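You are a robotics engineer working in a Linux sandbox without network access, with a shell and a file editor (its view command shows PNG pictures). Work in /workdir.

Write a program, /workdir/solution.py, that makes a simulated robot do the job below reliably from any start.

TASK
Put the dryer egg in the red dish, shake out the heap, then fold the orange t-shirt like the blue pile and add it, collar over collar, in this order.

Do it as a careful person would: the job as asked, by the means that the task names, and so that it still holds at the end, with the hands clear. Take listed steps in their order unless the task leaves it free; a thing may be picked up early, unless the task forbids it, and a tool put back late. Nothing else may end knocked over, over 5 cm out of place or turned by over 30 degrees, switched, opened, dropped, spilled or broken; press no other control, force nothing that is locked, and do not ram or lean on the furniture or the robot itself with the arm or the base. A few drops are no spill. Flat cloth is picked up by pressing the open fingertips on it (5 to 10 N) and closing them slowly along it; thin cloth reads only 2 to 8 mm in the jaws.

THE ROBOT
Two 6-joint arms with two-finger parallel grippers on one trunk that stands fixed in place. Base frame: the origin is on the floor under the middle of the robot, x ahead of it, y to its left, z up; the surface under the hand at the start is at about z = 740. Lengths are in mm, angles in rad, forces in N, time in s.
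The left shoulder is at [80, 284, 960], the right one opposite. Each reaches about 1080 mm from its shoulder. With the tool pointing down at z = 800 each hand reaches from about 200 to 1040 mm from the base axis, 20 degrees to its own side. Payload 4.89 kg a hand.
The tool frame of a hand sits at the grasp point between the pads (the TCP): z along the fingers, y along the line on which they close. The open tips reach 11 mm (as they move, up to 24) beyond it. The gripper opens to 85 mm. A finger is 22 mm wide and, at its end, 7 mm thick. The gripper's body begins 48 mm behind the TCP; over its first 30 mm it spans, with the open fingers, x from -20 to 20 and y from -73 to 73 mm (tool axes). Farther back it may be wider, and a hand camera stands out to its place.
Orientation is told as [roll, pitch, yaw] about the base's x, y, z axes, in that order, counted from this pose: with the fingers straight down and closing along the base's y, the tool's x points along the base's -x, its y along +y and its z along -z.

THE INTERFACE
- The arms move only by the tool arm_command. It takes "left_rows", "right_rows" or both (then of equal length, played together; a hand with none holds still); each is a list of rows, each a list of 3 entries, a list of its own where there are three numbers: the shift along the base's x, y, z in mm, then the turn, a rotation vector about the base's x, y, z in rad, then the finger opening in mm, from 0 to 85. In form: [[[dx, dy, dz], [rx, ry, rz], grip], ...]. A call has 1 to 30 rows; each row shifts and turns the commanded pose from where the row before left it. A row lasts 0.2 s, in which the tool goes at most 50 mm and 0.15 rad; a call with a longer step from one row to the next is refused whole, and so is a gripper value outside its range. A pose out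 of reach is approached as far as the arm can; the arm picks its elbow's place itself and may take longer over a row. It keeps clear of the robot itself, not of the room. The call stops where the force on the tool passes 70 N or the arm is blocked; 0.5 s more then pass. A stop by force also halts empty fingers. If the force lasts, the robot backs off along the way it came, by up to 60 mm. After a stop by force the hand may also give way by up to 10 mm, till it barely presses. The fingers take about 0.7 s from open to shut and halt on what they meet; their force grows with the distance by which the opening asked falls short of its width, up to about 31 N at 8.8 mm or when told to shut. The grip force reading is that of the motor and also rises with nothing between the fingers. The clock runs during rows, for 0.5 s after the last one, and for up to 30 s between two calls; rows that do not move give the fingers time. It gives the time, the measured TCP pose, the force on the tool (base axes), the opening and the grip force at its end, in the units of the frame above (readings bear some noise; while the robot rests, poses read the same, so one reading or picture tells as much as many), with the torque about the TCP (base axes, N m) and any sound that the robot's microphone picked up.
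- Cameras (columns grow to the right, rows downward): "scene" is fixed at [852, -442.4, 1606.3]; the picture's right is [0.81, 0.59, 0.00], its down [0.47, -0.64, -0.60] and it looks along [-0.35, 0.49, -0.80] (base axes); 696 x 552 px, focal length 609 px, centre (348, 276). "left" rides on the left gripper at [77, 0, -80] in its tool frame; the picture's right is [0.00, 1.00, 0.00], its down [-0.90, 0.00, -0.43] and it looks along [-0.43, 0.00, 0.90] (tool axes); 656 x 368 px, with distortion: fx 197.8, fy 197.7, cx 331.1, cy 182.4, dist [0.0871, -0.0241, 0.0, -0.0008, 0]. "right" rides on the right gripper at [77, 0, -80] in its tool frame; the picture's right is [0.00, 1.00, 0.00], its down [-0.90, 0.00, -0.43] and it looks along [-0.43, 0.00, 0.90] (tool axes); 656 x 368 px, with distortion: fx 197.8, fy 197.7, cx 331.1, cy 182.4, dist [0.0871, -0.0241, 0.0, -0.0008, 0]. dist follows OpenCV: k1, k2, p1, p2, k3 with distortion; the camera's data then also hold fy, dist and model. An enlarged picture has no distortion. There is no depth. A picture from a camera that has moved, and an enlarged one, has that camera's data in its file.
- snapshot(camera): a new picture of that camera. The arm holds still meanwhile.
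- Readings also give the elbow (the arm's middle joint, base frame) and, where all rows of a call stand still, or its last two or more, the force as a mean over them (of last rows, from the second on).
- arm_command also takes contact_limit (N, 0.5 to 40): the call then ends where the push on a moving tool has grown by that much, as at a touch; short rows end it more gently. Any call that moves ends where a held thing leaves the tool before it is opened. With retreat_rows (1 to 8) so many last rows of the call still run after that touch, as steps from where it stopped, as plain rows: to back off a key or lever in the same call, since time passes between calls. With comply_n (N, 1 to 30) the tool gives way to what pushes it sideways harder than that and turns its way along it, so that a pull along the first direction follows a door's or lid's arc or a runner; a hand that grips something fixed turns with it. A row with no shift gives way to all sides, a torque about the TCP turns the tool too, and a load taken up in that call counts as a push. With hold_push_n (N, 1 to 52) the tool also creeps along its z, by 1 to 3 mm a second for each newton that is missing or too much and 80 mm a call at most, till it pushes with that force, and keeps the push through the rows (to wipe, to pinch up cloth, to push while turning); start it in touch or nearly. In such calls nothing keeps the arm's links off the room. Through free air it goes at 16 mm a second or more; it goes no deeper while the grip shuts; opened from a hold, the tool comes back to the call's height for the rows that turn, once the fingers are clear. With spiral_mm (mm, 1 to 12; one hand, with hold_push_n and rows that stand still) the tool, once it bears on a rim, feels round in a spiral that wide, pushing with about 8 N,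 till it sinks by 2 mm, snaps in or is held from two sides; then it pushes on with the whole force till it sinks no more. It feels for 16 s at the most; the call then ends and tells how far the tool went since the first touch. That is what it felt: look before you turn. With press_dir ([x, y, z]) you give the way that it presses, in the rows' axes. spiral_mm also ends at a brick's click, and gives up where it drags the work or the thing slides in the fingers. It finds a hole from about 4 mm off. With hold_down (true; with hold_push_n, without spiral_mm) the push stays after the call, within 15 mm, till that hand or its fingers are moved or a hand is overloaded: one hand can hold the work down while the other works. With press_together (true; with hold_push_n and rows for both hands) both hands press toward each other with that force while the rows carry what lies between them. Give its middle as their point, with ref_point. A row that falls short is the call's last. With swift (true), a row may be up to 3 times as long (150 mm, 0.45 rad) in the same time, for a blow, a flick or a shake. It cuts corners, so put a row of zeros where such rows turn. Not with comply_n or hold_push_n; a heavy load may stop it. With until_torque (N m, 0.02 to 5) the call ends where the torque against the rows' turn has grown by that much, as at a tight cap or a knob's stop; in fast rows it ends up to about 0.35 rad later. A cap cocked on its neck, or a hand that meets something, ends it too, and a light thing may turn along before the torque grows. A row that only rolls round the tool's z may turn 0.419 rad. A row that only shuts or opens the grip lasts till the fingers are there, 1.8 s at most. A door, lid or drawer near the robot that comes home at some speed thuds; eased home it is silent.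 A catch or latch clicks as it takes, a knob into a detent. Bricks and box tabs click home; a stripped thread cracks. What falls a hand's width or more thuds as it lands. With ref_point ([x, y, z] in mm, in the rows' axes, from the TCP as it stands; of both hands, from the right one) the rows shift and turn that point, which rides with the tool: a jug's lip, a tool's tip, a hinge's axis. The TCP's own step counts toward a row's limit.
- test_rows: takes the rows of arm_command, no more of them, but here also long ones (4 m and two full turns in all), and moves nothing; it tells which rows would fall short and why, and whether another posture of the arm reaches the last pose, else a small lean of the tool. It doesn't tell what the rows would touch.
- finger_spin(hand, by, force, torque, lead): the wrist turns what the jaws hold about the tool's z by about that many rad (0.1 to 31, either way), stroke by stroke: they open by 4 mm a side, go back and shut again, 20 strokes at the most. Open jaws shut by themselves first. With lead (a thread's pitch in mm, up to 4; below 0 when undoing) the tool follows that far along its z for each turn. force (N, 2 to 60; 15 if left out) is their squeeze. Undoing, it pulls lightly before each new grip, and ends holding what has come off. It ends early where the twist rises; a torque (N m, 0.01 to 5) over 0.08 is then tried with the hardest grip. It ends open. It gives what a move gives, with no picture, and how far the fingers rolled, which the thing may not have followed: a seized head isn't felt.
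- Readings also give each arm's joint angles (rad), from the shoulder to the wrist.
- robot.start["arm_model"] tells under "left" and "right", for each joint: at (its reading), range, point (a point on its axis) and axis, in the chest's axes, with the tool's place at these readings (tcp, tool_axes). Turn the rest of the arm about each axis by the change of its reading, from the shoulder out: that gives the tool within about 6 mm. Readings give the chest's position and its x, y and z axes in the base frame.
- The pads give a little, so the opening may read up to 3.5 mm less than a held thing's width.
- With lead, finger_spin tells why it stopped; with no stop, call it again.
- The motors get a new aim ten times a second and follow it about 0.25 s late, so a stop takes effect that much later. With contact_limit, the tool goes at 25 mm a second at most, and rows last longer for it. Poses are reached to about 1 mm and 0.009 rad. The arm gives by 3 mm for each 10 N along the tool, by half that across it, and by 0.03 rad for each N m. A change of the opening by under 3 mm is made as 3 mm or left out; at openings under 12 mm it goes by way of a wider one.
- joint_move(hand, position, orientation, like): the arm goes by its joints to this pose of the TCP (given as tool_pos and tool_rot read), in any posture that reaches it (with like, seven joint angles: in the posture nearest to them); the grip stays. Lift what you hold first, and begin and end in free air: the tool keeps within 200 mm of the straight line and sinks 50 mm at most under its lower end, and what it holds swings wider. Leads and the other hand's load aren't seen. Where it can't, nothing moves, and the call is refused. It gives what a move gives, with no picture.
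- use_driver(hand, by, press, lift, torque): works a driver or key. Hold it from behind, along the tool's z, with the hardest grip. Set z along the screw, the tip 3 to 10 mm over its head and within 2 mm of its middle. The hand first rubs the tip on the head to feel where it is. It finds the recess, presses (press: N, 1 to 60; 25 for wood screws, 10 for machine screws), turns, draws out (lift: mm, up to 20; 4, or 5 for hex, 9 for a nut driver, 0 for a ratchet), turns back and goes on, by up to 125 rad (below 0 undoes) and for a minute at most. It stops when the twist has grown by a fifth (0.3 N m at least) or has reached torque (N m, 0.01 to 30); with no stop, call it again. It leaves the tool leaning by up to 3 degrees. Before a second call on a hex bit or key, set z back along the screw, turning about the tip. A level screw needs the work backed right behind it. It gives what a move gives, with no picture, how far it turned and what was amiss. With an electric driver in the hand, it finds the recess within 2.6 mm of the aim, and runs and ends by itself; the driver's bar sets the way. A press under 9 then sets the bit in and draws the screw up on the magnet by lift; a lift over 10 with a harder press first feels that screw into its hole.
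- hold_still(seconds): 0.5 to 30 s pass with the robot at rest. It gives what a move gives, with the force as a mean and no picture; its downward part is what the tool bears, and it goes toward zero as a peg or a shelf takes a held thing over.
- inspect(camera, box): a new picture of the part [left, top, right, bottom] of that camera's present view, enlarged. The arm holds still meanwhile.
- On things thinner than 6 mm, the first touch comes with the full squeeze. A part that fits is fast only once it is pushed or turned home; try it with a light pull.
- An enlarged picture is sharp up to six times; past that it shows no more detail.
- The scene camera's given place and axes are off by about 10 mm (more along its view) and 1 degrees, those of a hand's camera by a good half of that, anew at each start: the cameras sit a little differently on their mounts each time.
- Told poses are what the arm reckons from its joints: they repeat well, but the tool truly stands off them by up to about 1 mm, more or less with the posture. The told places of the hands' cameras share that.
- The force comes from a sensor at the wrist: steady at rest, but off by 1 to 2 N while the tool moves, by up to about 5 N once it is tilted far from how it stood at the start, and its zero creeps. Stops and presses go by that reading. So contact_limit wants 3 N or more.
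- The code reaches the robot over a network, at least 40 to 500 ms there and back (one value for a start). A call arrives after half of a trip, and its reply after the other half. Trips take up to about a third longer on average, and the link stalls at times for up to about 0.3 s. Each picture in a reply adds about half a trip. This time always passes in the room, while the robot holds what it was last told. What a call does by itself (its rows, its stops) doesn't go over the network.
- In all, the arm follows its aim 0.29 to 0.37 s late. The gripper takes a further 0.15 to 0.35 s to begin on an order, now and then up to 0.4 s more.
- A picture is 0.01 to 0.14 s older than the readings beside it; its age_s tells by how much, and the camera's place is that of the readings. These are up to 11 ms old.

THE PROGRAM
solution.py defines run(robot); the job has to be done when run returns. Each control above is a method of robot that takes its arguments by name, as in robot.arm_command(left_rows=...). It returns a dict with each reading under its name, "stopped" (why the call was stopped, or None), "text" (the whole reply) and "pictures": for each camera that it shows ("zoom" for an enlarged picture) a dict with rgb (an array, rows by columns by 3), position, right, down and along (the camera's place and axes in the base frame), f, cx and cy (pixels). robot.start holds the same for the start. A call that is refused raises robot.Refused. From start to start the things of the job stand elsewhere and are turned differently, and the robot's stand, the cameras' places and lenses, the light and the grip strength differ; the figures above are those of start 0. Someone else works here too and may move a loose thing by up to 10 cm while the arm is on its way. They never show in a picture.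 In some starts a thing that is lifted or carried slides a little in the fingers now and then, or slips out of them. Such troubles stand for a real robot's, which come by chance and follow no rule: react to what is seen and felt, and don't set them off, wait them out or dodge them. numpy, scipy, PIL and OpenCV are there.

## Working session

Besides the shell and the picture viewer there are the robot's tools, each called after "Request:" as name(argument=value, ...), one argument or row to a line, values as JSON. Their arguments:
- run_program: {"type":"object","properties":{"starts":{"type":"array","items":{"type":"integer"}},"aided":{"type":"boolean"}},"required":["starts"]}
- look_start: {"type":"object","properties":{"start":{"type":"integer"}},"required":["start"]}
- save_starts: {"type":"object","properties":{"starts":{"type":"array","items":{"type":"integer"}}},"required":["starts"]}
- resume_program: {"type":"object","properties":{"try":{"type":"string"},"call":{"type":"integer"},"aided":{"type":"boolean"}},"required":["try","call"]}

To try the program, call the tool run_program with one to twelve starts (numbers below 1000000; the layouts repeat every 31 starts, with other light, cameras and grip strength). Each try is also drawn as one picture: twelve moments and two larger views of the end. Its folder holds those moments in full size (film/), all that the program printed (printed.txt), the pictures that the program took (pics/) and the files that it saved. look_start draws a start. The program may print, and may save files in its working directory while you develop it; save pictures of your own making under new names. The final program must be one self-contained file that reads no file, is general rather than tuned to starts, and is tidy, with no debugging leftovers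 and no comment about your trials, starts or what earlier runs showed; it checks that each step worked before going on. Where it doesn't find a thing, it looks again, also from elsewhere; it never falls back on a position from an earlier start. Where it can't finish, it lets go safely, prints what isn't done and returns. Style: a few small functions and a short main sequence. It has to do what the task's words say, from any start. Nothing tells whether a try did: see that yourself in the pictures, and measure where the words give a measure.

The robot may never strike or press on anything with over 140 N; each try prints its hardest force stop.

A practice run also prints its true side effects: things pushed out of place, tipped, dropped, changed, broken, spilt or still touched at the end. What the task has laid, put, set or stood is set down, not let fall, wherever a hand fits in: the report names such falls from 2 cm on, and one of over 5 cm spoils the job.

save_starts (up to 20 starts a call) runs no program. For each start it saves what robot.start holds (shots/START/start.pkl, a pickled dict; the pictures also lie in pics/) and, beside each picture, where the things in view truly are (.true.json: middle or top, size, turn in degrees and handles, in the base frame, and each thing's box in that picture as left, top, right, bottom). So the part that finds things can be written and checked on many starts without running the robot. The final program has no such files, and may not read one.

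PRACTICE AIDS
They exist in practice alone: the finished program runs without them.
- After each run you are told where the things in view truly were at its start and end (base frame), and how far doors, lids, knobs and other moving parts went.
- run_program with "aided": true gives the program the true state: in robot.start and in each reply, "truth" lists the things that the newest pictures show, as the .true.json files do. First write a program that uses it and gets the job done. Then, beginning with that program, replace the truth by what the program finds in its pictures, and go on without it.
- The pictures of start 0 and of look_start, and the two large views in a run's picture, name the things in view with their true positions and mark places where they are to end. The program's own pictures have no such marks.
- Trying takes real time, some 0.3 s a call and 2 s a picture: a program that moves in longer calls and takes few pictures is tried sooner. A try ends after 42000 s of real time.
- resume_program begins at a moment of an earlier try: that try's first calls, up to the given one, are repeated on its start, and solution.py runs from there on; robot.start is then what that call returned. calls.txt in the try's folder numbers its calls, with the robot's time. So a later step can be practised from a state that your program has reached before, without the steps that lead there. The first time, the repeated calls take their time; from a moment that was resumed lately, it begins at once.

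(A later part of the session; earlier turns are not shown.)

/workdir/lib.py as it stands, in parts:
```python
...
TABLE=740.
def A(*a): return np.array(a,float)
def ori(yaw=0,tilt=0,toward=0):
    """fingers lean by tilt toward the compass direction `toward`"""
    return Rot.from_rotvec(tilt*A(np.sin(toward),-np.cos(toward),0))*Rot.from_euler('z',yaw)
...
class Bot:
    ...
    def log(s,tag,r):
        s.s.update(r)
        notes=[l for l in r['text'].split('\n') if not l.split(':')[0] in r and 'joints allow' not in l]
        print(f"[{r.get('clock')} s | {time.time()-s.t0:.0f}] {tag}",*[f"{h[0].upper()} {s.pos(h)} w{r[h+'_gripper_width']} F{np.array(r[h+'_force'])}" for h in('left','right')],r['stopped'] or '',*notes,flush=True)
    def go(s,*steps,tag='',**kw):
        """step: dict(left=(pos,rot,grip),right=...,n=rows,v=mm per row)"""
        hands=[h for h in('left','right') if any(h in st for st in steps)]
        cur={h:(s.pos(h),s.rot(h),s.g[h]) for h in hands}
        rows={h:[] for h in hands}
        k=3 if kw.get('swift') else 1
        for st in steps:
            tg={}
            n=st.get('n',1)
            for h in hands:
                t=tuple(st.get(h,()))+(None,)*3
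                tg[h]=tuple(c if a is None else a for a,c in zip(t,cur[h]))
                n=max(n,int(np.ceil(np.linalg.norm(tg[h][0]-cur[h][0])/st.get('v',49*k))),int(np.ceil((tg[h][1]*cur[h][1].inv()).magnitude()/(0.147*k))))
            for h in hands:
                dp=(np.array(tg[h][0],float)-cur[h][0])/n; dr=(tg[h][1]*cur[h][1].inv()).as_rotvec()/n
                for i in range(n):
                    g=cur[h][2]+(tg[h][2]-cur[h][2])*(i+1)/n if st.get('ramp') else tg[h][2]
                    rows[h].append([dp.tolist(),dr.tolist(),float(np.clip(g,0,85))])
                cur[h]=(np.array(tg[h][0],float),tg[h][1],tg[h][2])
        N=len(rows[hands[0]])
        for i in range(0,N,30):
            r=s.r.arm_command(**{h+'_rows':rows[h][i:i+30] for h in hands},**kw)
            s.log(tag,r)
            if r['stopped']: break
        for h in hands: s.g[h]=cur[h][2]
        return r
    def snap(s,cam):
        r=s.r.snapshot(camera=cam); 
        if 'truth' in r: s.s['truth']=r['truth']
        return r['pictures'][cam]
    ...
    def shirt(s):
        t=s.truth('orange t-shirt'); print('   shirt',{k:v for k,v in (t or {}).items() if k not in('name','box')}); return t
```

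Request:
run_program(
  starts=[12,13,17],
  aided=true,
)

```text
start 12: the program ran to its end; ended at 38 s after 27 calls; force stops 0; side effects: child tee is still touched; picture: runs/005_start12/film.png
truly, at the start (base frame, mm): dryer egg middle [414.0, -89.0, 761.0], turned 178.0 degrees; egg dish top [431.0, -332.0, 745.0], turned -74.0 degrees; orange t-shirt middle [550.0, 349.0, 770.0], its own corners (two of the hem, then the upper outer ends) [[516.0, 344.0, 748.0], [540.0, 332.0, 741.0], [591.0, 254.0, 741.0], [541.0, 452.0, 742.0]], the middle of its top edge [596.0, 358.0, 742.0], 21% lying open; folded blue t-shirt middle [668.0, -313.0, 771.0], turned -91.0 degrees; folded blue t-shirt middle [666.0, -312.0, 750.0], turned -94.0 degrees; red dish middle [431.0, -332.0, 755.0], turned -74.0 degrees
truly, at the end (base frame, mm): dryer egg middle [414.0, -89.0, 761.0], turned 178.0 degrees; egg dish top [431.0, -332.0, 745.0], turned -74.0 degrees; orange t-shirt middle [498.0, 130.0, 1128.0], its own corners (two of the hem, then the upper outer ends) [[495.0, 261.0, 930.0], [486.0, -26.0, 955.0], [510.0, -87.0, 1178.0], [501.0, 393.0, 1203.0]], the middle of its top edge [519.0, 147.0, 1108.0], 13% lying open
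exp 763.0 L [ 577.7  279.8 1092.9] w85.3 F[-0.1  0.1  0.5] R [550.2  18.8 762.7] w40.0 F[ 0.5 -0.1  0.4] stopped in row 7 (right hand): the force on the tool changed by as much as was asked; the commanded pose now lies on the row's line, as far along as the tool got
[12.3 s | 11] hold L [ 577.7  279.8 1092.9] w85.3 F[-0.1  0.1  0.5] R [550.1  18.8 762.7] w40.0 F[0.5 0.  0.4] 
[13.3 s | 12]  L [ 577.7  279.9 1092.9] w85.3 F[-0.1 -0.1  0.5] R [549.9  18.8 779.9] w40.0 F[-0.5  0.3 -0.1] 
[14.9 s | 13]  L [ 577.7  279.8 1092.9] w85.3 F[ 0.  -0.1  0.4] R [550.   18.7 772.4] w0.0 F[ 0.2 -0.4  0.1] 
[17.1 s | 15] touch 0 exp 764.8 L [ 577.7  279.9 1092.9] w85.3 F[0.  0.1 0.4] R [550.1  18.6 764.2] w0.0 F[-0.1  0.1  1. ] stopped in row 7 (right hand): the force on the tool changed by as much as was asked; the commanded pose now lies on the row's line, as far along as the tool got
[18.3 s | 17] hold L [ 577.7  279.8 1092.9] w85.3 F[0.1 0.1 0.3] R [550.1  18.6 764.2] w0.0 F[ 0.2 -0.1  0.7] 
[19.3 s | 18]  L [ 577.7  279.8 1092.9] w85.3 F[0.2 0.  0.3] R [549.9  19.7 780. ] w0.0 F[ 0.1 -0.3 -0.3] 
[22.7 s | 20] above L [529.3 439.8 900.4] w40.0 F[ 0.6 -0.4  0.5] R [599.4 253.8 899.8] w40.0 F[-0.4  0.1  0. ] 
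[25.2 s | 34] down L [529.  439.9 765. ] w40.0 F[-0.3 -0.2  6.1] R [599.3 254.2 766.2] w40.5 F[-0.5 -0.4  7.3] 
[29.0 s | 96] close L [530.  440.1 767.1] w3.2 F[0.9 0.1 5.7] R [598.4 254.8 767.5] w4.1 F[-3.2 -2.4 18.1] 
[33.9 s | 173] lift L [ 498.8  368.8 1223.5] w2.8 F[ 0.  -0.9  0.1] R [ 500.7  -71.3 1221.4] w4.1 F[-0.7  1.1 -0.7] 
   shirt {'centre': [497.0, 130.0, 1111.0], 'corners': [[504.0, -90.0, 1203.0], [500.0, 387.0, 1202.0], [494.0, 384.0, 1199.0], [501.0, -88.0, 1207.0]], 'top_z': 1220.0, 'own_corners': [[492.0, 255.0, 905.0], [478.0, -34.0, 945.0], [511.0, -71.0, 1176.0], [499.0, 375.0, 1201.0]], 'lies_open': 0.16, 'neck': [535.0, 145.0, 1087.0]}
[36.8 s | 210] stretch L [ 500.   387.1 1225.3] w2.8 F[ 0.4 -4.2  0.1] R [ 500.7  -88.7 1223.6] w4.1 F[-0.3  3.9 -0.6] stopped in row 4 (right hand): the force on the tool changed by as much as was asked; the commanded pose now lies on the row's line, as far along as the tool got
   shirt {'centre': [498.0, 130.0, 1128.0], 'corners': [[500.0, -105.0, 1210.0], [504.0, -108.0, 1205.0], [501.0, 402.0, 1202.0], [495.0, 400.0, 1200.0]], 'top_z': 1222.0, 'own_corners': [[496.0, 261.0, 930.0], [486.0, -26.0, 955.0], [510.0, -87.0, 1178.0], [501.0, 393.0, 1203.0]], 'lies_open': 0.13, 'neck': [518.0, 147.0, 1108.0]}

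start 13: the program ran to its end; ended at 53 s after 28 calls; force stops 0; side effects: none; picture: runs/005_start13/film.png
truly, at the start (base frame, mm): dryer egg middle [477.0, -44.0, 761.0], turned -162.0 degrees; egg dish top [489.0, -225.0, 745.0], turned -100.0 degrees; orange t-shirt middle [635.0, 402.0, 771.0], its own corners (two of the hem, then the upper outer ends) [[605.0, 387.0, 748.0], [632.0, 384.0, 741.0], [705.0, 325.0, 741.0], [594.0, 498.0, 742.0]], the middle of its top edge [676.0, 425.0, 742.0], 22% lying open; red dish middle [489.0, -225.0, 755.0], turned -100.0 degrees; folded blue t-shirt middle [712.0, -222.0, 771.0], turned -83.0 degrees; folded blue t-shirt middle [712.0, -214.0, 750.0], turned -85.0 degrees
truly, at the end (base frame, mm): dryer egg middle [477.0, -44.0, 761.0], turned -162.0 degrees; egg dish top [489.0, -225.0, 745.0], turned -100.0 degrees; orange t-shirt middle [635.0, 402.0, 771.0], its own corners (two of the hem, then the upper outer ends) [[605.0, 387.0, 748.0], [632.0, 384.0, 741.0], [705.0, 325.0, 741.0], [594.0, 498.0, 742.0]], the middle of its top edge [676.0, 425.0, 742.0], 22% lying open
2.  771.5] w40.0 F[ 0.  -0.1  1.5] 
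[11.4 s | 10] touch 40 exp 763.0 L [ 557.9  384.8 1021.2] w85.2 F[-0.2  0.4 -0.2] R [635.   72.2 762.5] w40.5 F[ 0.6 -0.3  1.9] stopped in row 7 (right hand): the force on the tool changed by as much as was asked; the commanded pose now lies on the row's line, as far along as the tool got
[12.6 s | 11] hold L [ 557.9  384.7 1021.2] w85.2 F[-0.2  0.3  0. ] R [635.   72.2 762.6] w40.5 F[ 0.6 -0.2  1. ] 
[13.6 s | 12]  L [ 557.8  384.8 1021.2] w85.2 F[-0.2  0.1 -0.2] R [634.8  72.  779.6] w40.5 F[ 0.3 -0.2  0.4] 
[15.2 s | 13]  L [ 557.9  384.8 1021.2] w85.2 F[ 0.   0.3 -0.1] R [635.2  72.6 772.9] w0.0 F[-0.6 -0.1  0.8] 
[17.4 s | 15] touch 0 exp 764.8 L [ 557.9  384.8 1021.2] w85.2 F[ 0.   0.2 -0.2] R [635.6  72.  764.1] w0.0 F[-0.1  0.2  2.3] stopped in row 7 (right hand): the force on the tool changed by as much as was asked; the commanded pose now lies on the row's line, as far along as the tool got
[18.6 s | 17] hold L [ 557.9  384.8 1021.2] w85.2 F[ 0.   0.5 -0.1] R [635.6  72.  764.1] w0.0 F[0.  0.4 1.8] 
[19.7 s | 18]  L [ 557.9  384.8 1021.2] w85.2 F[ 0.1  0.3 -0.2] R [635.3  71.7 779.3] w0.0 F[ 0.2 -0.5  0.2] 
[22.7 s | 20] above L [575.5 458.3 932.3] w40.5 F[-0.3 -0.2  0.2] R [688.2 246.  862.4] w40.0 F[-0.3 -0.7  1.2] 
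[24.5 s | 23] down L [577.1 465.4 893.2] w40.5 F[0.2 0.  0.7] R [688.  247.5 858.2] w40.0 F[ 0.  -0.4  1.1] 
[26.1 s | 24] close L [578.2 470.6 860.7] w30.5 F[-0.1  0.4  0.4] R [688.2 249.6 854.4] w30.0 F[-0.4  0.2  1.1] 
[28.4 s | 28] lift L [569.3 494.7 880.8] w0.0 F[-0.1  0.1  0. ] R [688.3 250.5 855.3] w0.0 F[ 0.2 -0.7  0.4] 
   shirt {'centre': [635.0, 402.0, 771.0], 'corners': [[720.0, 309.0, 742.0], [712.0, 474.0, 745.0], [527.0, 465.0, 759.0], [551.0, 369.0, 814.0]], 'top_z': 841.0, 'own_corners': [[605.0, 387.0, 748.0], [632.0, 384.0, 741.0], [705.0, 325.0, 741.0], [594.0, 498.0, 742.0]], 'lies_open': 0.22, 'neck': [676.0, 425.0, 742.0]}
[42.0 s | 45] stretch L [ 578.2  497.7 1078.4] w0.0 F[ 0.   0.  -0.3] R [ 631.6   52.5 1068.9] w0.0 F[-0.5  0.1  0.9] 
[52.0 s | 57] stretch L [ 585.   500.4 1230.1] w0.0 F[-0.2  0.1  0. ] R [ 587.6  -99.2 1231.7] w0.0 F[ 0.5 -0.4  0.7] 
   shirt {'centre': [635.0, 402.0, 771.0], 'corners': [[720.0, 309.0, 742.0], [712.0, 474.0, 745.0], [527.0, 465.0, 759.0], [551.0, 369.0, 814.0]], 'top_z': 841.0, 'own_corners': [[605.0, 387.0, 748.0], [632.0, 384.0, 741.0], [705.0, 325.0, 741.0], [594.0, 498.0, 742.0]], 'lies_open': 0.22, 'neck': [676.0, 425.0, 742.0]}

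start 17: the program ran to its end; ended at 49 s after 28 calls; force stops 0; side effects: none; picture: runs/005_start17/film.png
truly, at the start (base frame, mm): dryer egg middle [576.0, -86.0, 761.0], turned 155.0 degrees; egg dish top [595.0, -330.0, 745.0], turned -85.0 degrees; orange t-shirt middle [705.0, 393.0, 771.0], its own corners (two of the hem, then the upper outer ends) [[675.0, 378.0, 748.0], [701.0, 375.0, 741.0], [774.0, 316.0, 741.0], [665.0, 489.0, 742.0]], the middle of its top edge [746.0, 416.0, 742.0], 21% lying open; red dish middle [595.0, -330.0, 755.0], turned -85.0 degrees; folded blue t-shirt middle [820.0, -335.0, 771.0], turned -99.0 degrees; folded blue t-shirt middle [818.0, -337.0, 750.0], turned -102.0 degrees
truly, at the end (base frame, mm): dryer egg middle [576.0, -86.0, 761.0], turned 155.0 degrees; egg dish top [595.0, -330.0, 745.0], turned -85.0 degrees; orange t-shirt middle [705.0, 393.0, 771.0], its own corners (two of the hem, then the upper outer ends) [[675.0, 378.0, 748.0], [701.0, 375.0, 741.0], [774.0, 316.0, 741.0], [665.0, 489.0, 742.0]], the middle of its top edge [746.0, 416.0, 742.0], 21% lying open
71.3] w39.7 F[-0.9  0.  -0.3] 
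[10.5 s | 9] touch 40 exp 763.0 L [ 688.5  350.7 1067.8] w85.1 F[ 0.  -0.2  0.4] R [705.3  63.1 762.6] w39.7 F[-1.1 -0.4  0.5] stopped in row 7 (right hand): the force on the tool changed by as much as was asked; the commanded pose now lies on the row's line, as far along as the tool got
[11.6 s | 10] hold L [ 688.5  350.7 1067.8] w85.1 F[-0.2 -0.3  0.4] R [705.3  63.  762.6] w39.7 F[-0.9 -0.3 -0.1] 
[12.5 s | 11]  L [ 688.6  350.7 1067.8] w85.1 F[-0.1 -0.8  0.2] R [704.8  62.7 779.5] w39.7 F[-0.9 -0.3 -0.7] 
[14.0 s | 12]  L [ 688.5  350.7 1067.8] w85.1 F[-0.2 -0.4  0.3] R [704.9  62.9 773.1] w0.0 F[-0.3 -0.4  0.2] 
[16.3 s | 14] touch 0 exp 764.8 L [ 688.6  350.7 1067.8] w85.1 F[-0.1 -0.1  0.3] R [704.9  63.3 764. ] w0.0 F[-0.4  0.1  0.6] stopped in row 7 (right hand): the force on the tool changed by as much as was asked; the commanded pose now lies on the row's line, as far along as the tool got
[17.4 s | 15] hold L [ 688.5  350.7 1067.8] w85.1 F[-0.4 -0.5  0.3] R [704.9  63.3 764. ] w0.0 F[-0.5  0.3  0.2] 
[18.4 s | 17]  L [ 688.6  350.7 1067.8] w85.1 F[-0.1 -0.2  0.1] R [704.9  63.1 779.6] w0.0 F[-0.3 -0.1 -0.9] 
[21.0 s | 19] above L [668.9 417.8 978.4] w40.0 F[-0.3 -0.7 -0.3] R [743.5 193.  841. ] w40.0 F[-0.3 -0.6 -1.1] 
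[22.3 s | 21] down L [665.8 429.4 938.3] w40.0 F[-0.2 -0.3  0.3] R [743.7 194.7 839.6] w40.0 F[-0.8 -0.2  0. ] 
[23.8 s | 22] close L [662.8 441.2 894.3] w30.1 F[-0.4 -0.4  0.1] R [743.6 197.  838. ] w30.1 F[-0.8 -0.6 -0.1] 
[25.6 s | 26] lift L [652.5 464.6 896.2] w0.0 F[-0.4 -0.2 -0.3] R [743.7 197.9 839. ] w0.0 F[-1.  -0.2 -0.4] 
   shirt {'centre': [705.0, 393.0, 771.0], 'corners': [[790.0, 299.0, 742.0], [791.0, 454.0, 741.0], [598.0, 457.0, 759.0], [620.0, 360.0, 814.0]], 'top_z': 841.0, 'own_corners': [[675.0, 378.0, 748.0], [701.0, 375.0, 741.0], [774.0, 316.0, 741.0], [665.0, 489.0, 742.0]], 'lies_open': 0.21, 'neck': [746.0, 416.0, 742.0]}
[38.9 s | 42] stretch L [ 652.3  482.9 1090.7] w0.0 F[-0.2  0.  -0.7] R [ 693.1   17.6 1070.2] w0.0 F[-0.5  0.1 -0.9] 
[48.0 s | 52] stretch L [ 652.4  494.9 1227.6] w0.0 F[-0.4 -0.4 -0.9] R [ 657.2 -107.9 1232.2] w0.0 F[-1.3  0.2 -0.6] 
   shirt {'centre': [705.0, 393.0, 771.0], 'corners': [[790.0, 299.0, 742.0], [791.0, 454.0, 741.0], [598.0, 457.0, 759.0], [620.0, 360.0, 814.0]], 'top_z': 841.0, 'own_corners': [[675.0, 378.0, 748.0], [701.0, 375.0, 741.0], [774.0, 316.0, 741.0], [665.0, 489.0, 742.0]], 'lies_open': 0.21, 'neck': [746.0, 416.0, 742.0]}
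```

```bash
cd /workdir; ls -la --time-style=full-iso runs/005_start1*/ | grep -v '^total'; ls -la --time-style=full-iso runs/005_start1*/pics | grep -E '000_scene.png|pics:'; cut -c1-420 runs/005_start13/printed.txt | sed -n '1,6p;14,20p'; cat runs/005_start13/calls.txt | tail -15
```

```text
runs/005_start12/:
drwxr-xr-x 4 agent agent    4096 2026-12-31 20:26:06.640668332 +0000 .
drwxr-xr-x 7 agent agent    4096 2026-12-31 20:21:40.180660093 +0000 ..
-rw-r--r-- 1 agent agent     547 1970-01-01 00:00:00.000000000 +0000 calls.txt
drwxr-xr-x 2 agent agent    4096 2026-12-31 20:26:06.616668331 +0000 film
-rw-r--r-- 1 agent agent 1314948 1970-01-01 00:00:00.000000000 +0000 film.png
drwxr-xr-x 2 agent agent    4096 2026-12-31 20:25:22.735796163 +0000 pics
-rw-r--r-- 1 agent agent    3571 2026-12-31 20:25:13.784666697 +0000 printed.txt
-rw-r--r-- 1 agent agent    1643 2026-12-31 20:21:39.711406729 +0000 solution.py

runs/005_start13/:
drwxr-xr-x 4 agent agent    4096 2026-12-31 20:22:48.212662196 +0000 .
drwxr-xr-x 7 agent agent    4096 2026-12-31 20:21:40.180660093 +0000 ..
-rw-r--r-- 1 agent agent     569 1970-01-01 00:00:00.000000000 +0000 calls.txt
drwxr-xr-x 2 agent agent    4096 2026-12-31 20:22:48.204662196 +0000 film
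-rw-r--r-- 1 agent agent 1364488 1970-01-01 00:00:00.000000000 +0000 film.png
drwxr-xr-x 2 agent agent    4096 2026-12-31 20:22:41.189398617 +0000 pics
-rw-r--r-- 1 agent agent    3509 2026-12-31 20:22:39.264661920 +0000 printed.txt
-rw-r--r-- 1 agent agent    1643 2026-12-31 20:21:40.185659783 +0000 solution.py

runs/005_start17/:
drwxr-xr-x 4 agent agent    4096 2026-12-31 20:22:41.492661989 +0000 .
drwxr-xr-x 7 agent agent    4096 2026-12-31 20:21:40.180660093 +0000 ..
-rw-r--r-- 1 agent agent     569 1970-01-01 00:00:00.000000000 +0000 calls.txt
drwxr-xr-x 2 agent agent    4096 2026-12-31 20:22:41.488661989 +0000 film
-rw-r--r-- 1 agent agent 1254781 1970-01-01 00:00:00.000000000 +0000 film.png
drwxr-xr-x 2 agent agent    4096 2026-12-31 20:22:33.884626313 +0000 pics
-rw-r--r-- 1 agent agent    3520 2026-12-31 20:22:32.176661701 +0000 printed.txt
-rw-r--r-- 1 agent agent    1643 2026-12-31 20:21:38.172645723 +0000 solution.py
runs/005_start12/pics:
-rw-r--r-- 1 agent agent 571751 1970-01-01 00:00:00.000000000 +0000 000_scene.png
runs/005_start13/pics:
-rw-r--r-- 1 agent agent 511927 1970-01-01 00:00:00.000000000 +0000 000_scene.png
runs/005_start17/pics:
-rw-r--r-- 1 agent agent 580845 1970-01-01 00:00:00.000000000 +0000 000_scene.png
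   shirt {'centre': [635.0, 402.0, 771.0], 'corners': [[720.0, 309.0, 742.0], [712.0, 474.0, 745.0], [527.0, 465.0, 759.0], [551.0, 369.0, 814.0]], 'top_z': 841.0, 'own_corners': [[605.0, 387.0, 748.0], [632.0, 384.0, 741.0], [705.0, 325.0, 741.0], [594.0, 498.0, 742.0]], 'lies_open': 0.22, 'neck': [676.0, 425.0, 742.0]}
[2.4 s | 2]  L [ 557.9  384.8 1021.2] w85.2 F[ 0.3  0.4 -0.1] R [634.5  72.2 758.4] w85.2 F[ 0.6 -0.9  0.6] 
[4.7 s | 4] touch 85 exp 751.0 L [ 557.9  384.8 1021.2] w85.2 F[0.1 0.4 0.1] R [635.4  72.4 750.8] w85.2 F[ 0.3 -0.2  1.4] stopped in row 7 (right hand): the force on the tool changed by as much as was asked; the commanded pose now lies on the row's line, as far along as the tool got
[5.9 s | 5] hold L [ 557.9  384.8 1021.2] w85.2 F[0.2 0.  0. ] R [635.4  72.4 750.9] w85.2 F[ 0.1 -0.6  1.3] 
[6.9 s | 6]  L [ 557.9  384.8 1021.2] w85.2 F[ 0.2  0.2 -0.2] R [634.9  71.8 779.4] w85.2 F[ 0.5  0.2 -0.1] 
[9.2 s | 8]  L [ 557.9  384.7 1021.2] w85.2 F[ 0.4  0.1 -0.2] R [635.   72.  771.5] w40.0 F[ 0.  -0.1  1.5] 
[22.7 s | 20] above L [575.5 458.3 932.3] w40.5 F[-0.3 -0.2  0.2] R [688.2 246.  862.4] w40.0 F[-0.3 -0.7  1.2] 
[24.5 s | 23] down L [577.1 465.4 893.2] w40.5 F[0.2 0.  0.7] R [688.  247.5 858.2] w40.0 F[ 0.  -0.4  1.1] 
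[26.1 s | 24] close L [578.2 470.6 860.7] w30.5 F[-0.1  0.4  0.4] R [688.2 249.6 854.4] w30.0 F[-0.4  0.2  1.1] 
[28.4 s | 28] lift L [569.3 494.7 880.8] w0.0 F[-0.1  0.1  0. ] R [688.3 250.5 855.3] w0.0 F[ 0.2 -0.7  0.4] 
   shirt {'centre': [635.0, 402.0, 771.0], 'corners': [[720.0, 309.0, 742.0], [712.0, 474.0, 745.0], [527.0, 465.0, 759.0], [551.0, 369.0, 814.0]], 'top_z': 841.0, 'own_corners': [[605.0, 387.0, 748.0], [632.0, 384.0, 741.0], [705.0, 325.0, 741.0], [594.0, 498.0, 742.0]], 'lies_open': 0.22, 'neck': [676.0, 425.0, 742.0]}
[42.0 s | 45] stretch L [ 578.2  497.7 1078.4] w0.0 F[ 0.   0.  -0.3] R [ 631.6   52.5 1068.9] w0.0 F[-0.5  0.1  0.9] 
[52.0 s | 57] stretch L [ 585.   500.4 1230.1] w0.0 F[-0.2  0.1  0. ] R [ 587.6  -99.2 1231.7] w0.0 F[ 0.5 -0.4  0.7] 
14 22.9 s snapshot
15 23.1 s snapshot
16 24.5 s arm_command
17 26.1 s arm_command
18 26.3 s snapshot
19 26.6 s snapshot
20 28.4 s arm_command
21 28.5 s snapshot
22 28.8 s snapshot
23 29.1 s snapshot
24 42.0 s arm_command
25 52.0 s arm_command
26 52.2 s snapshot
27 52.5 s snapshot
28 52.8 s snapshot
```

View /workdir/runs/005_start12/film.png

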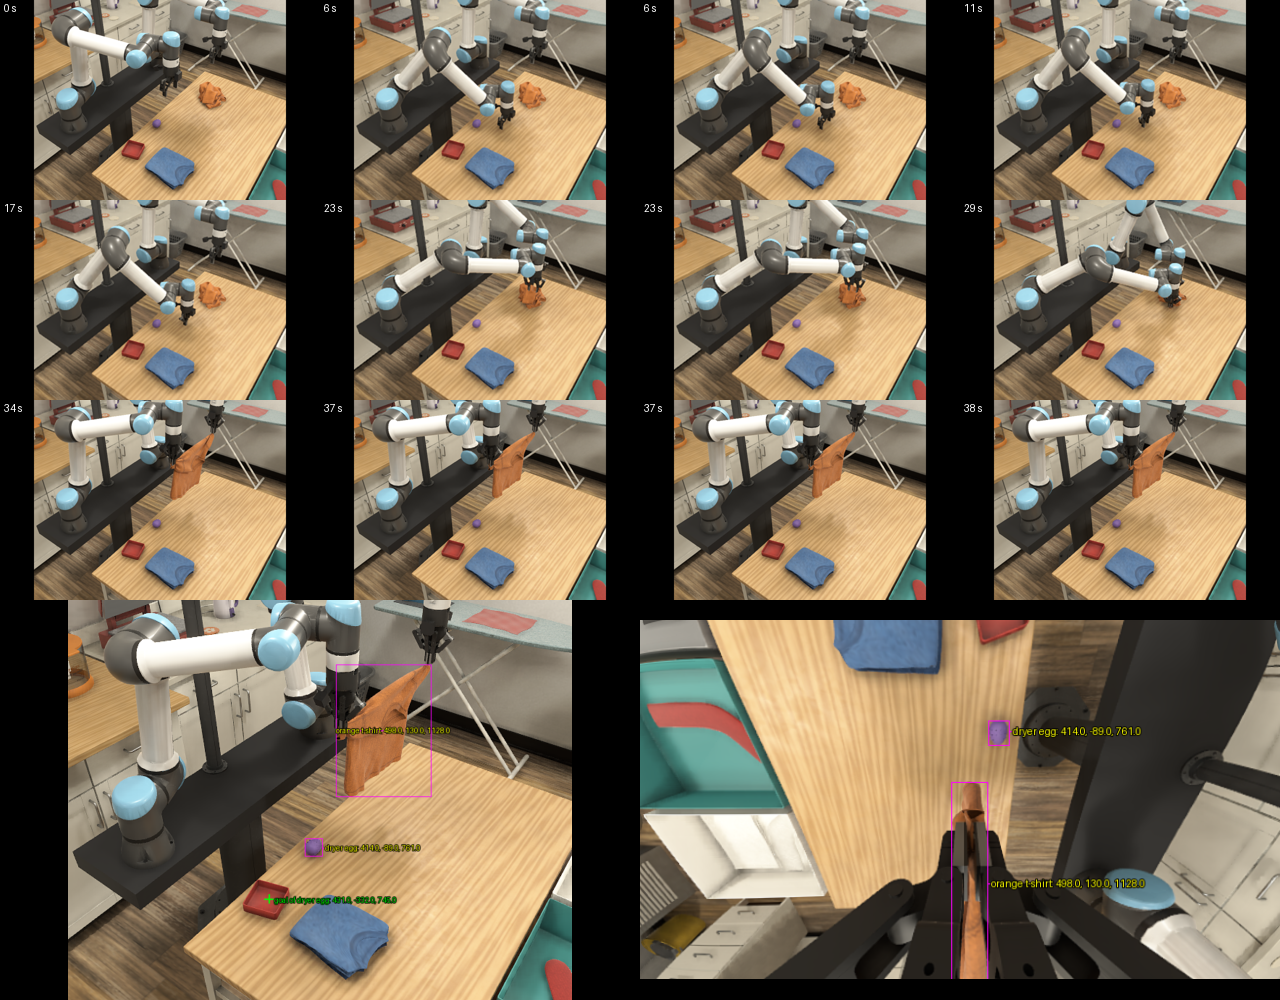

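View /workdir/runs/005_start17/film.png

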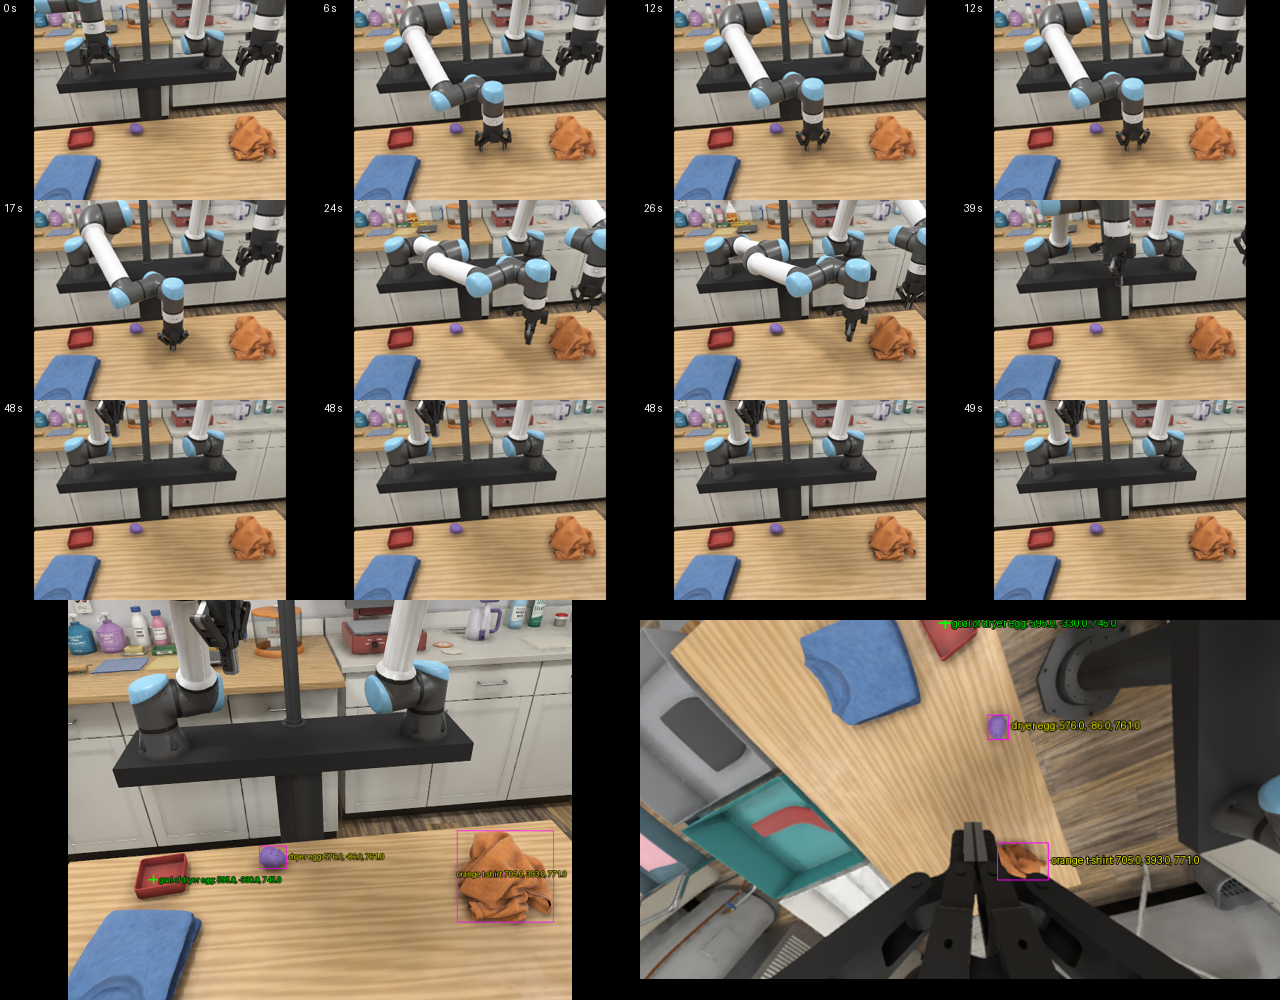

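```bash
cd /workdir; ls runs/005_start12/pics; python3 -c "
import cv2,glob,numpy as np
f=sorted(glob.glob('runs/005_start12/pics/*.png'))
sc=[x for x in f if 'scene' in x][1:]
ims=[cv2.resize(cv2.imread(x)[20:290,330:560],None,fx=2.85,fy=2.85,interpolation=cv2.INTER_CUBIC) for x in sc]
hs=[x for x in f if 'scene' not in x][2:]
h=np.vstack([np.hstack([cv2.imread(a),cv2.imread(b)]) for a,b in zip(hs[0:4:2],hs[1:4:2])])
t=np.hstack(ims); t=cv2.resize(t,(h.shape[1],t.shape[0]))
cv2.imwrite('tmp/v.png',np.vstack([t,h]))
"
```

```text
000_left.json
000_left.png
000_right.json
000_right.png
000_scene.json
000_scene.png
018_left.json
018_left.png
019_right.json
019_right.png
023_left.json
023_left.png
024_right.json
024_right.png
026_scene.json
026_scene.png
027_left.json
027_left.png
028_right.json
028_right.png
030_scene.json
030_scene.png
031_left.json
031_left.png
032_right.json
032_right.png
```

View /workdir/tmp/v.png

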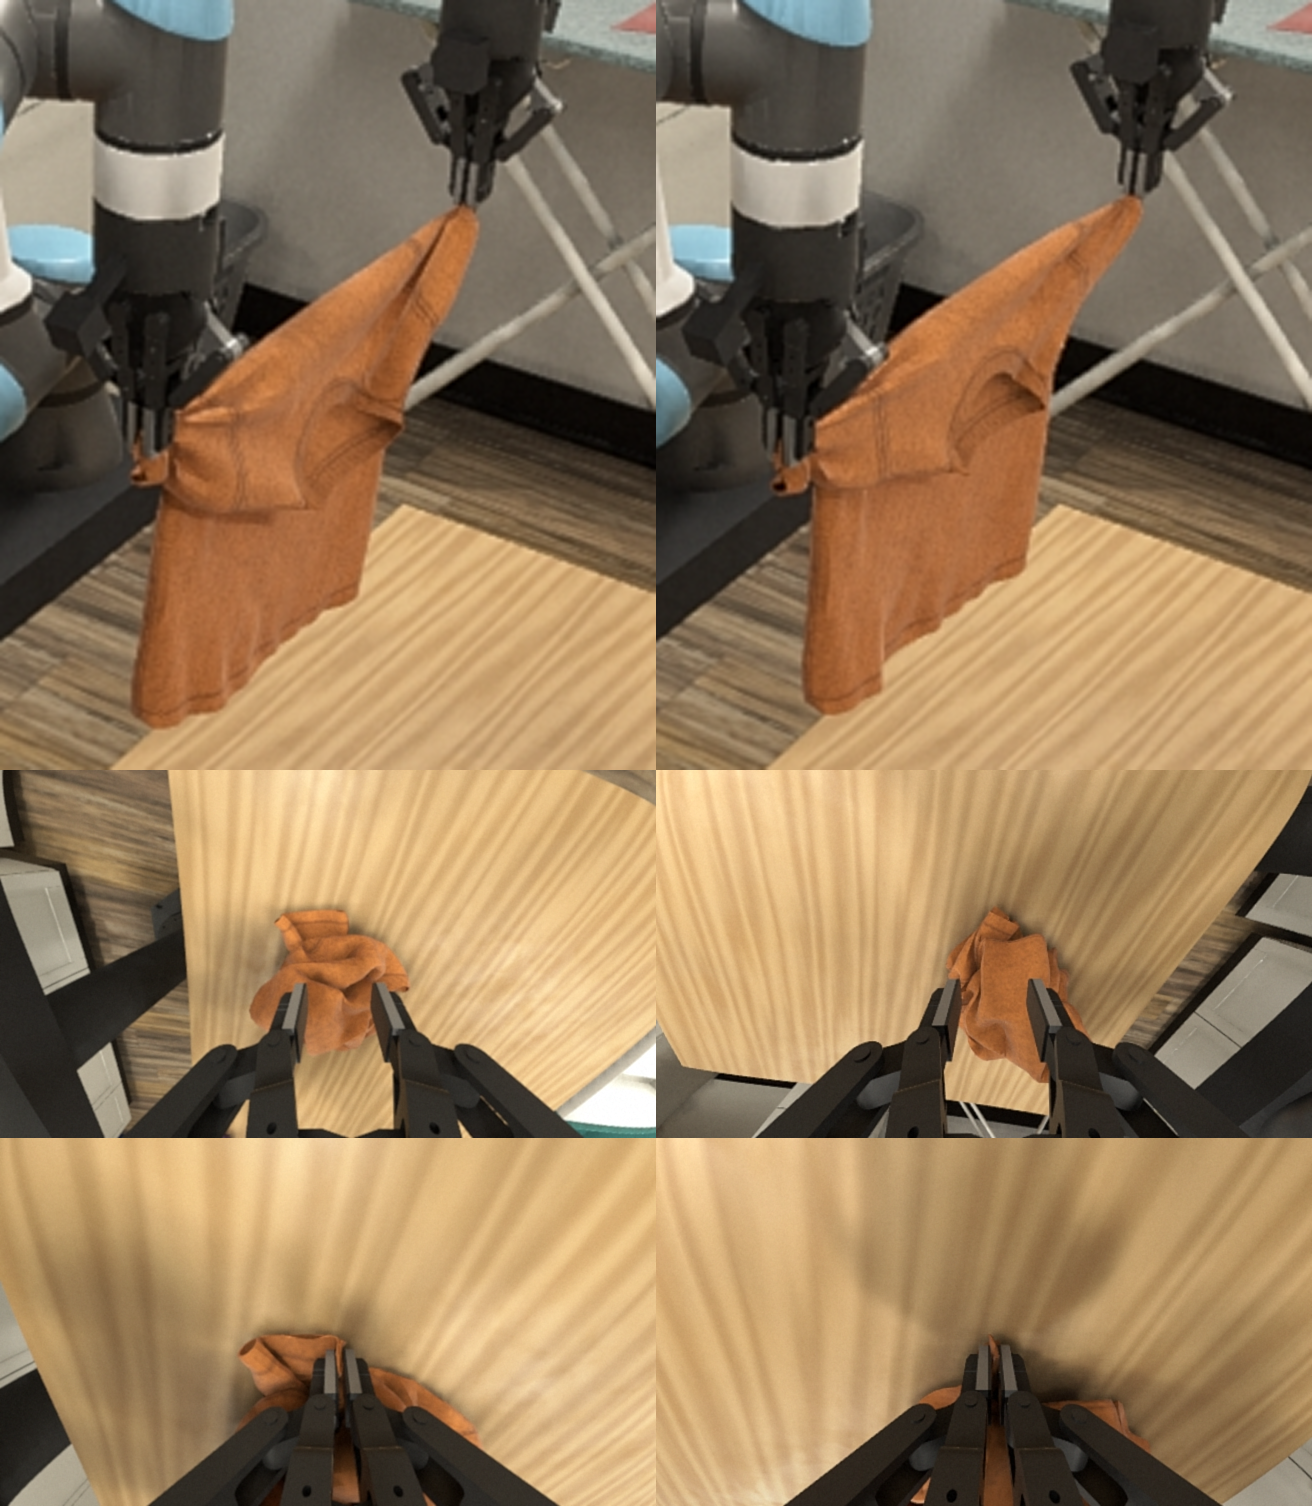

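```bash
cd /workdir; cat >> lib.py <<'EOF'

def project(pic,P):
    d=np.asarray(P,float)-pic['position']
    z=d@np.asarray(pic['along']); z=np.where(z>1,z,np.nan)
    x=d@np.asarray(pic['right'])/z; y=d@np.asarray(pic['down'])/z
    if pic.get('dist') is not None:
        k1,k2,p1,p2,k3=pic['dist']; r2=x*x+y*y; r2=np.where(r2<3.2,r2,np.nan)
        k=1+k1*r2+k2*r2**2+k3*r2**3
        x,y=x*k+2*p1*x*y+p2*(r2+2*x*x),y*k+p1*(r2+2*y*y)+2*p2*x*y
    return np.stack([pic['cx']+pic['f']*x,pic['cy']+pic.get('fy',pic['f'])*y],-1)
def topview(pic,c,half=350,z=743,res=1.):
    """picture as the robot sees the table: up = +x, left = +y"""
    g=np.arange(half,-half,-res)
    X,Y=np.meshgrid(c[0]+g,c[1]+g,indexing='ij')
    uv=np.nan_to_num(project(pic,np.stack([X,Y,0*X+z],-1)),nan=-9).astype(np.float32)
    return cv2.remap(pic['rgb'],uv[...,0],uv[...,1],cv2.INTER_CUBIC)
def grid(im,c,half,res=1.):
    im=im.copy()
    for k in (0,1):
        for v in range(int(np.ceil((c[k]-half)/100))*100,int(c[k]+half),100):
            p=int((c[k]+half-v)/res)
            if k==0: im[p-1,::6]=(0,0,255); cv2.putText(im,str(v),(2,p-2),0,0.4,(0,0,255),1)
            else: im[::6,p-1]=(0,0,255); cv2.putText(im,str(v),(p+2,12),0,0.4,(0,0,255),1)
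    return im
def look(b,h,c,name,height=380,half=350,z=743,other=None,move=True):
    """camera straight down over c"""
    if move:
        st={h:(A(c[0]+35+60,c[1],TABLE+height-105),Rot.from_euler('y',0.44),85)}
        if other: st.update(other)
        b.go(st,tag='look '+name)
    p=b.r.inspect(camera=h,box=[120,0,540,300]); b.s['truth']=p.get('truth',b.s.get('truth')); p=p['pictures']['zoom']
    cv2.imwrite(f'top_{name}.png',grid(topview(p,c,half,z),c,half)[...,::-1])
    return p
EOF
cat > solution.py <<'EOF'
import sys; sys.path.insert(0,'/workdir')
from lib import *
def run(robot):
    b=Bot(robot)
    y=150; hw=236
    def both(x,z,hw=hw,t=0,**k): return dict(left=(A(x,y+hw,z),ori(-np.pi/2,t)),right=(A(x,y-hw,z),ori(np.pi/2,t)),**k)
    b.go(both(620,1150))
    b.go(both(700,1200),dict(n=1),both(600,1110),dict(n=1),both(700,1200),dict(n=1),both(600,1110),dict(n=1),swift=True,tag='shake')
    b.snap('scene'); b.shirt()
    b.go(both(830,1100),both(800,1030),both(600,850),both(520,790),both(490,772,n=2),tag='lay')
    b.snap('scene'); b.shirt()
    b.go(dict(left=(None,None,40),right=(None,None,40)),both(490,900),tag='release')
    look(b,'left',(600,150),'a',other=dict(right=(A(500,-300,1000),ori(),85)))
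    b.shirt()
EOF
```

```text
(no output)
```

Request:
resume_program(
  try="runs/005_start12",
  call=24,
  aided=true,
)

```text
start 12: the program ran to its end; ended at 51 s after 8 calls; force stops 0; side effects: none; picture: runs/006_start12/film.png
truly, at the start (base frame, mm): dryer egg middle [414.0, -89.0, 761.0], turned 178.0 degrees; egg dish top [431.0, -332.0, 745.0], turned -74.0 degrees; orange t-shirt middle [550.0, 349.0, 770.0], its own corners (two of the hem, then the upper outer ends) [[516.0, 344.0, 748.0], [540.0, 332.0, 741.0], [591.0, 254.0, 741.0], [541.0, 452.0, 742.0]], the middle of its top edge [596.0, 358.0, 742.0], 21% lying open; folded blue t-shirt middle [668.0, -313.0, 771.0], turned -91.0 degrees; folded blue t-shirt middle [666.0, -312.0, 750.0], turned -94.0 degrees; red dish middle [431.0, -332.0, 755.0], turned -74.0 degrees
truly, at the end (base frame, mm): dryer egg middle [414.0, -89.0, 761.0], turned 178.0 degrees; egg dish top [431.0, -332.0, 745.0], turned -74.0 degrees; orange t-shirt middle [835.0, 27.0, 759.0], its own corners (two of the hem, then the upper outer ends) [[845.0, 200.0, 742.0], [807.0, -36.0, 742.0], [835.0, -190.0, 741.0], [849.0, 247.0, 741.0]], the middle of its top edge [886.0, 42.0, 743.0], 28% lying open; red dish middle [431.0, -332.0, 755.0], turned -74.0 degrees; folded blue t-shirt middle [668.0, -313.0, 771.0], turned -91.0 degrees; folded blue t-shirt middle [666.0, -312.0, 750.0], turned -94.0 degrees
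[38.1 s | 19]  L [ 619.1  385.9 1150.8] w2.8 F[-0.2 -3.1  0.4] R [ 619.3  -86.4 1150.7] w4.1 F[-0.3  3.5 -0.3] 
[41.1 s | 58] shake L [ 599.2  385.9 1108.7] w2.8 F[ 0.4 -3.2  0.2] R [ 599.9  -85.8 1108.8] w4.1 F[ 0.3  3.3 -0.1] 
   shirt {'centre': [598.0, 131.0, 1011.0], 'corners': [[603.0, -105.0, 1090.0], [603.0, -105.0, 1090.0], [601.0, 401.0, 1085.0], [594.0, 399.0, 1084.0]], 'top_z': 1106.0, 'own_corners': [[596.0, 262.0, 812.0], [627.0, -27.0, 842.0], [610.0, -84.0, 1064.0], [600.0, 392.0, 1086.0]], 'lies_open': 0.14, 'neck': [613.0, 147.0, 989.0]}
[43.3 s | 89] lay L [ 831.   386.1 1100.8] w2.8 F[ 0.  -3.2  0.3] R [ 824.4  -85.9 1100.3] w4.1 F[-0.3  3.5  0. ] 
   shirt {'centre': [825.0, 131.0, 1002.0], 'corners': [[827.0, -105.0, 1080.0], [833.0, 401.0, 1076.0], [826.0, 399.0, 1075.0], [824.0, -103.0, 1085.0]], 'top_z': 1097.0, 'own_corners': [[822.0, 262.0, 804.0], [806.0, -26.0, 830.0], [834.0, -85.0, 1054.0], [832.0, 392.0, 1078.0]], 'lies_open': 0.15, 'neck': [855.0, 146.0, 983.0]}
[47.3 s | 111] release L [490.  386.6 899.7] w39.6 F[ 0.4 -0.2  0.8] R [489.3 -86.9 899. ] w40.0 F[ 0.4  0.3 -0.2] 
[50.5 s | 114] look a L [ 695.9  150.1 1015.2] w85.3 F[-0.3  1.4  1.4] R [ 501.  -301.4  999.8] w85.3 F[0.1 0.1 0.2] 
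   shirt {'centre': [835.0, 27.0, 759.0], 'corners': [[811.0, -186.0, 746.0], [873.0, -196.0, 743.0], [853.0, 247.0, 747.0], [838.0, 249.0, 742.0]], 'top_z': 801.0, 'own_corners': [[845.0, 200.0, 742.0], [807.0, -36.0, 742.0], [835.0, -190.0, 741.0], [849.0, 247.0, 741.0]], 'lies_open': 0.28, 'neck': [886.0, 42.0, 743.0]}
```

```bash
cd /workdir; python3 - <<'EOF'
s=open('lib.py').read()
s=s.replace("""notes=[l for l in r['text'].split('\\n') if not l.split(':')[0] in r and 'joints allow' not in l]""",
"""notes=[l for l in r['text'].split('\\n') if not l.startswith(('left_','right_','clock','chest')) and 'joints allow' not in l and l!=r['stopped']]""")
s=s.replace("""            if r['stopped']: break
""","""            if 'out of reach' in r['text'] or 'short by' in r['text']:
                print({k:v for k,v in r.items() if not k.startswith(('left_','right_','text','truth'))}); raise RuntimeError('short')
            if r['stopped']: break
""")
s+='''
def joints(h,p,R):
    """shoulder, elbow, wrist1, wrist, tcp and the spare reach"""
    sg=1 if h=='left' else -1
    zt=R.apply([0,0,-1.]); W=np.asarray(p,float)-242*zt
    B=A(60,420*sg,960); d=(W-B)[:2]; D=np.linalg.norm(d)
    az=np.arctan2(d[1],d[0])+sg*np.arcsin(min(1,134/D))
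    e=A(np.cos(az),np.sin(az),0); n=A(-e[1],e[0],0)
    a=np.cross(zt,n); a/=np.linalg.norm(a)
    W1=W-100*a+sg*127*n
    r,z=(W1-B)@e,W1[2]-960; L=np.hypot(r,z)
    el=np.arctan2(z,r)+np.arccos(np.clip((L*L+425**2-392**2)/(2*425*L),-1,1))
    E=B+425*(np.cos(el)*e+A(0,0,np.sin(el)))-sg*7*n
    return dict(E=E,W1=W1,W2=W-100*a,W=W,n=n*sg,B=B,spare=817-L)
def spare(h,p,R): return joints(h,p,R)['spare']
'''
open('lib.py','w').write(s)
EOF
python3 -c "
from lib import *
print(joints('left',[633.5,369.3,1053.3],ori()))
print(joints('right',[824.3,-284,964.5],Rot.from_euler('y',0.417)))
print(joints('right',[824.4,-85.9,1100.3],ori()))
print(joints('right',[688.2,246,862.4],ori()))
print(joints('left',[722.4,245.3,1300.6],ori()))
print(ori(0,0.3,0).apply([0,0,-1])*10, ori(0,0.3,np.pi/2).apply([0,0,-1])*10)
"
sed -i 's/b.go(both(830,1100),both(800,1030),both(600,850),both(520,790),both(490,772,n=2),tag=.lay.)/b.go(both(800,1060),both(760,1010),both(560,830),both(510,790),both(480,770,hw=228,n=2),tag="lay")/' solution.py
```

```text
{'E': array([ 136.9,  424.3, 1378. ]), 'W1': array([ 516. ,  480.3, 1295.3]), 'W2': array([ 534.6,  354.7, 1295.3]), 'W': array([ 633.5,  369.3, 1295.3]), 'n': array([-0.1,  1. ,  0. ]), 'B': array([ 60., 420., 960.]), 'spare': np.float64(247.82718016043805)}
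{'E': array([ 454.2, -412.1, 1118.8]), 'W1': array([ 831.2, -411.2, 1226.3]), 'W2': array([ 830.9, -284.2, 1226.3]), 'W': array([ 922.3, -284. , 1185.8]), 'n': array([ 0., -1., -0.]), 'B': array([  60., -420.,  960.]), 'spare': np.float64(1.1315226063591126)}
{'E': array([ 422.3, -320. , 1158.6]), 'W1': array([ 759. , -233.7, 1342.3]), 'W2': array([ 727.5, -110.7, 1342.3]), 'W': array([ 824.4,  -85.9, 1342.3]), 'n': array([ 0.2, -1. , -0. ]), 'B': array([  60., -420.,  960.]), 'spare': np.float64(-1.19868381227775)}
{'E': array([ 384.2, -155.5, 1035. ]), 'W1': array([ 688.3,   84.4, 1104.4]), 'W2': array([ 609.7,  184.1, 1104.4]), 'W': array([ 688.2,  246. , 1104.4]), 'n': array([ 0.6, -0.8, -0. ]), 'B': array([  60., -420.,  960.]), 'spare': np.float64(-1.5065187204766062)}
{'E': array([ 344.7,  395.6, 1274.6]), 'W1': array([ 630.3,  378.2, 1542.6]), 'W2': array([ 622.6,  251.4, 1542.6]), 'W': array([ 722.4,  245.3, 1542.6]), 'n': array([0.1, 1. , 0. ]), 'B': array([ 60., 420., 960.]), 'spare': np.float64(0.6684224794709053)}
[ 3.   0.  -9.6] [ 0.   3.  -9.6]
```

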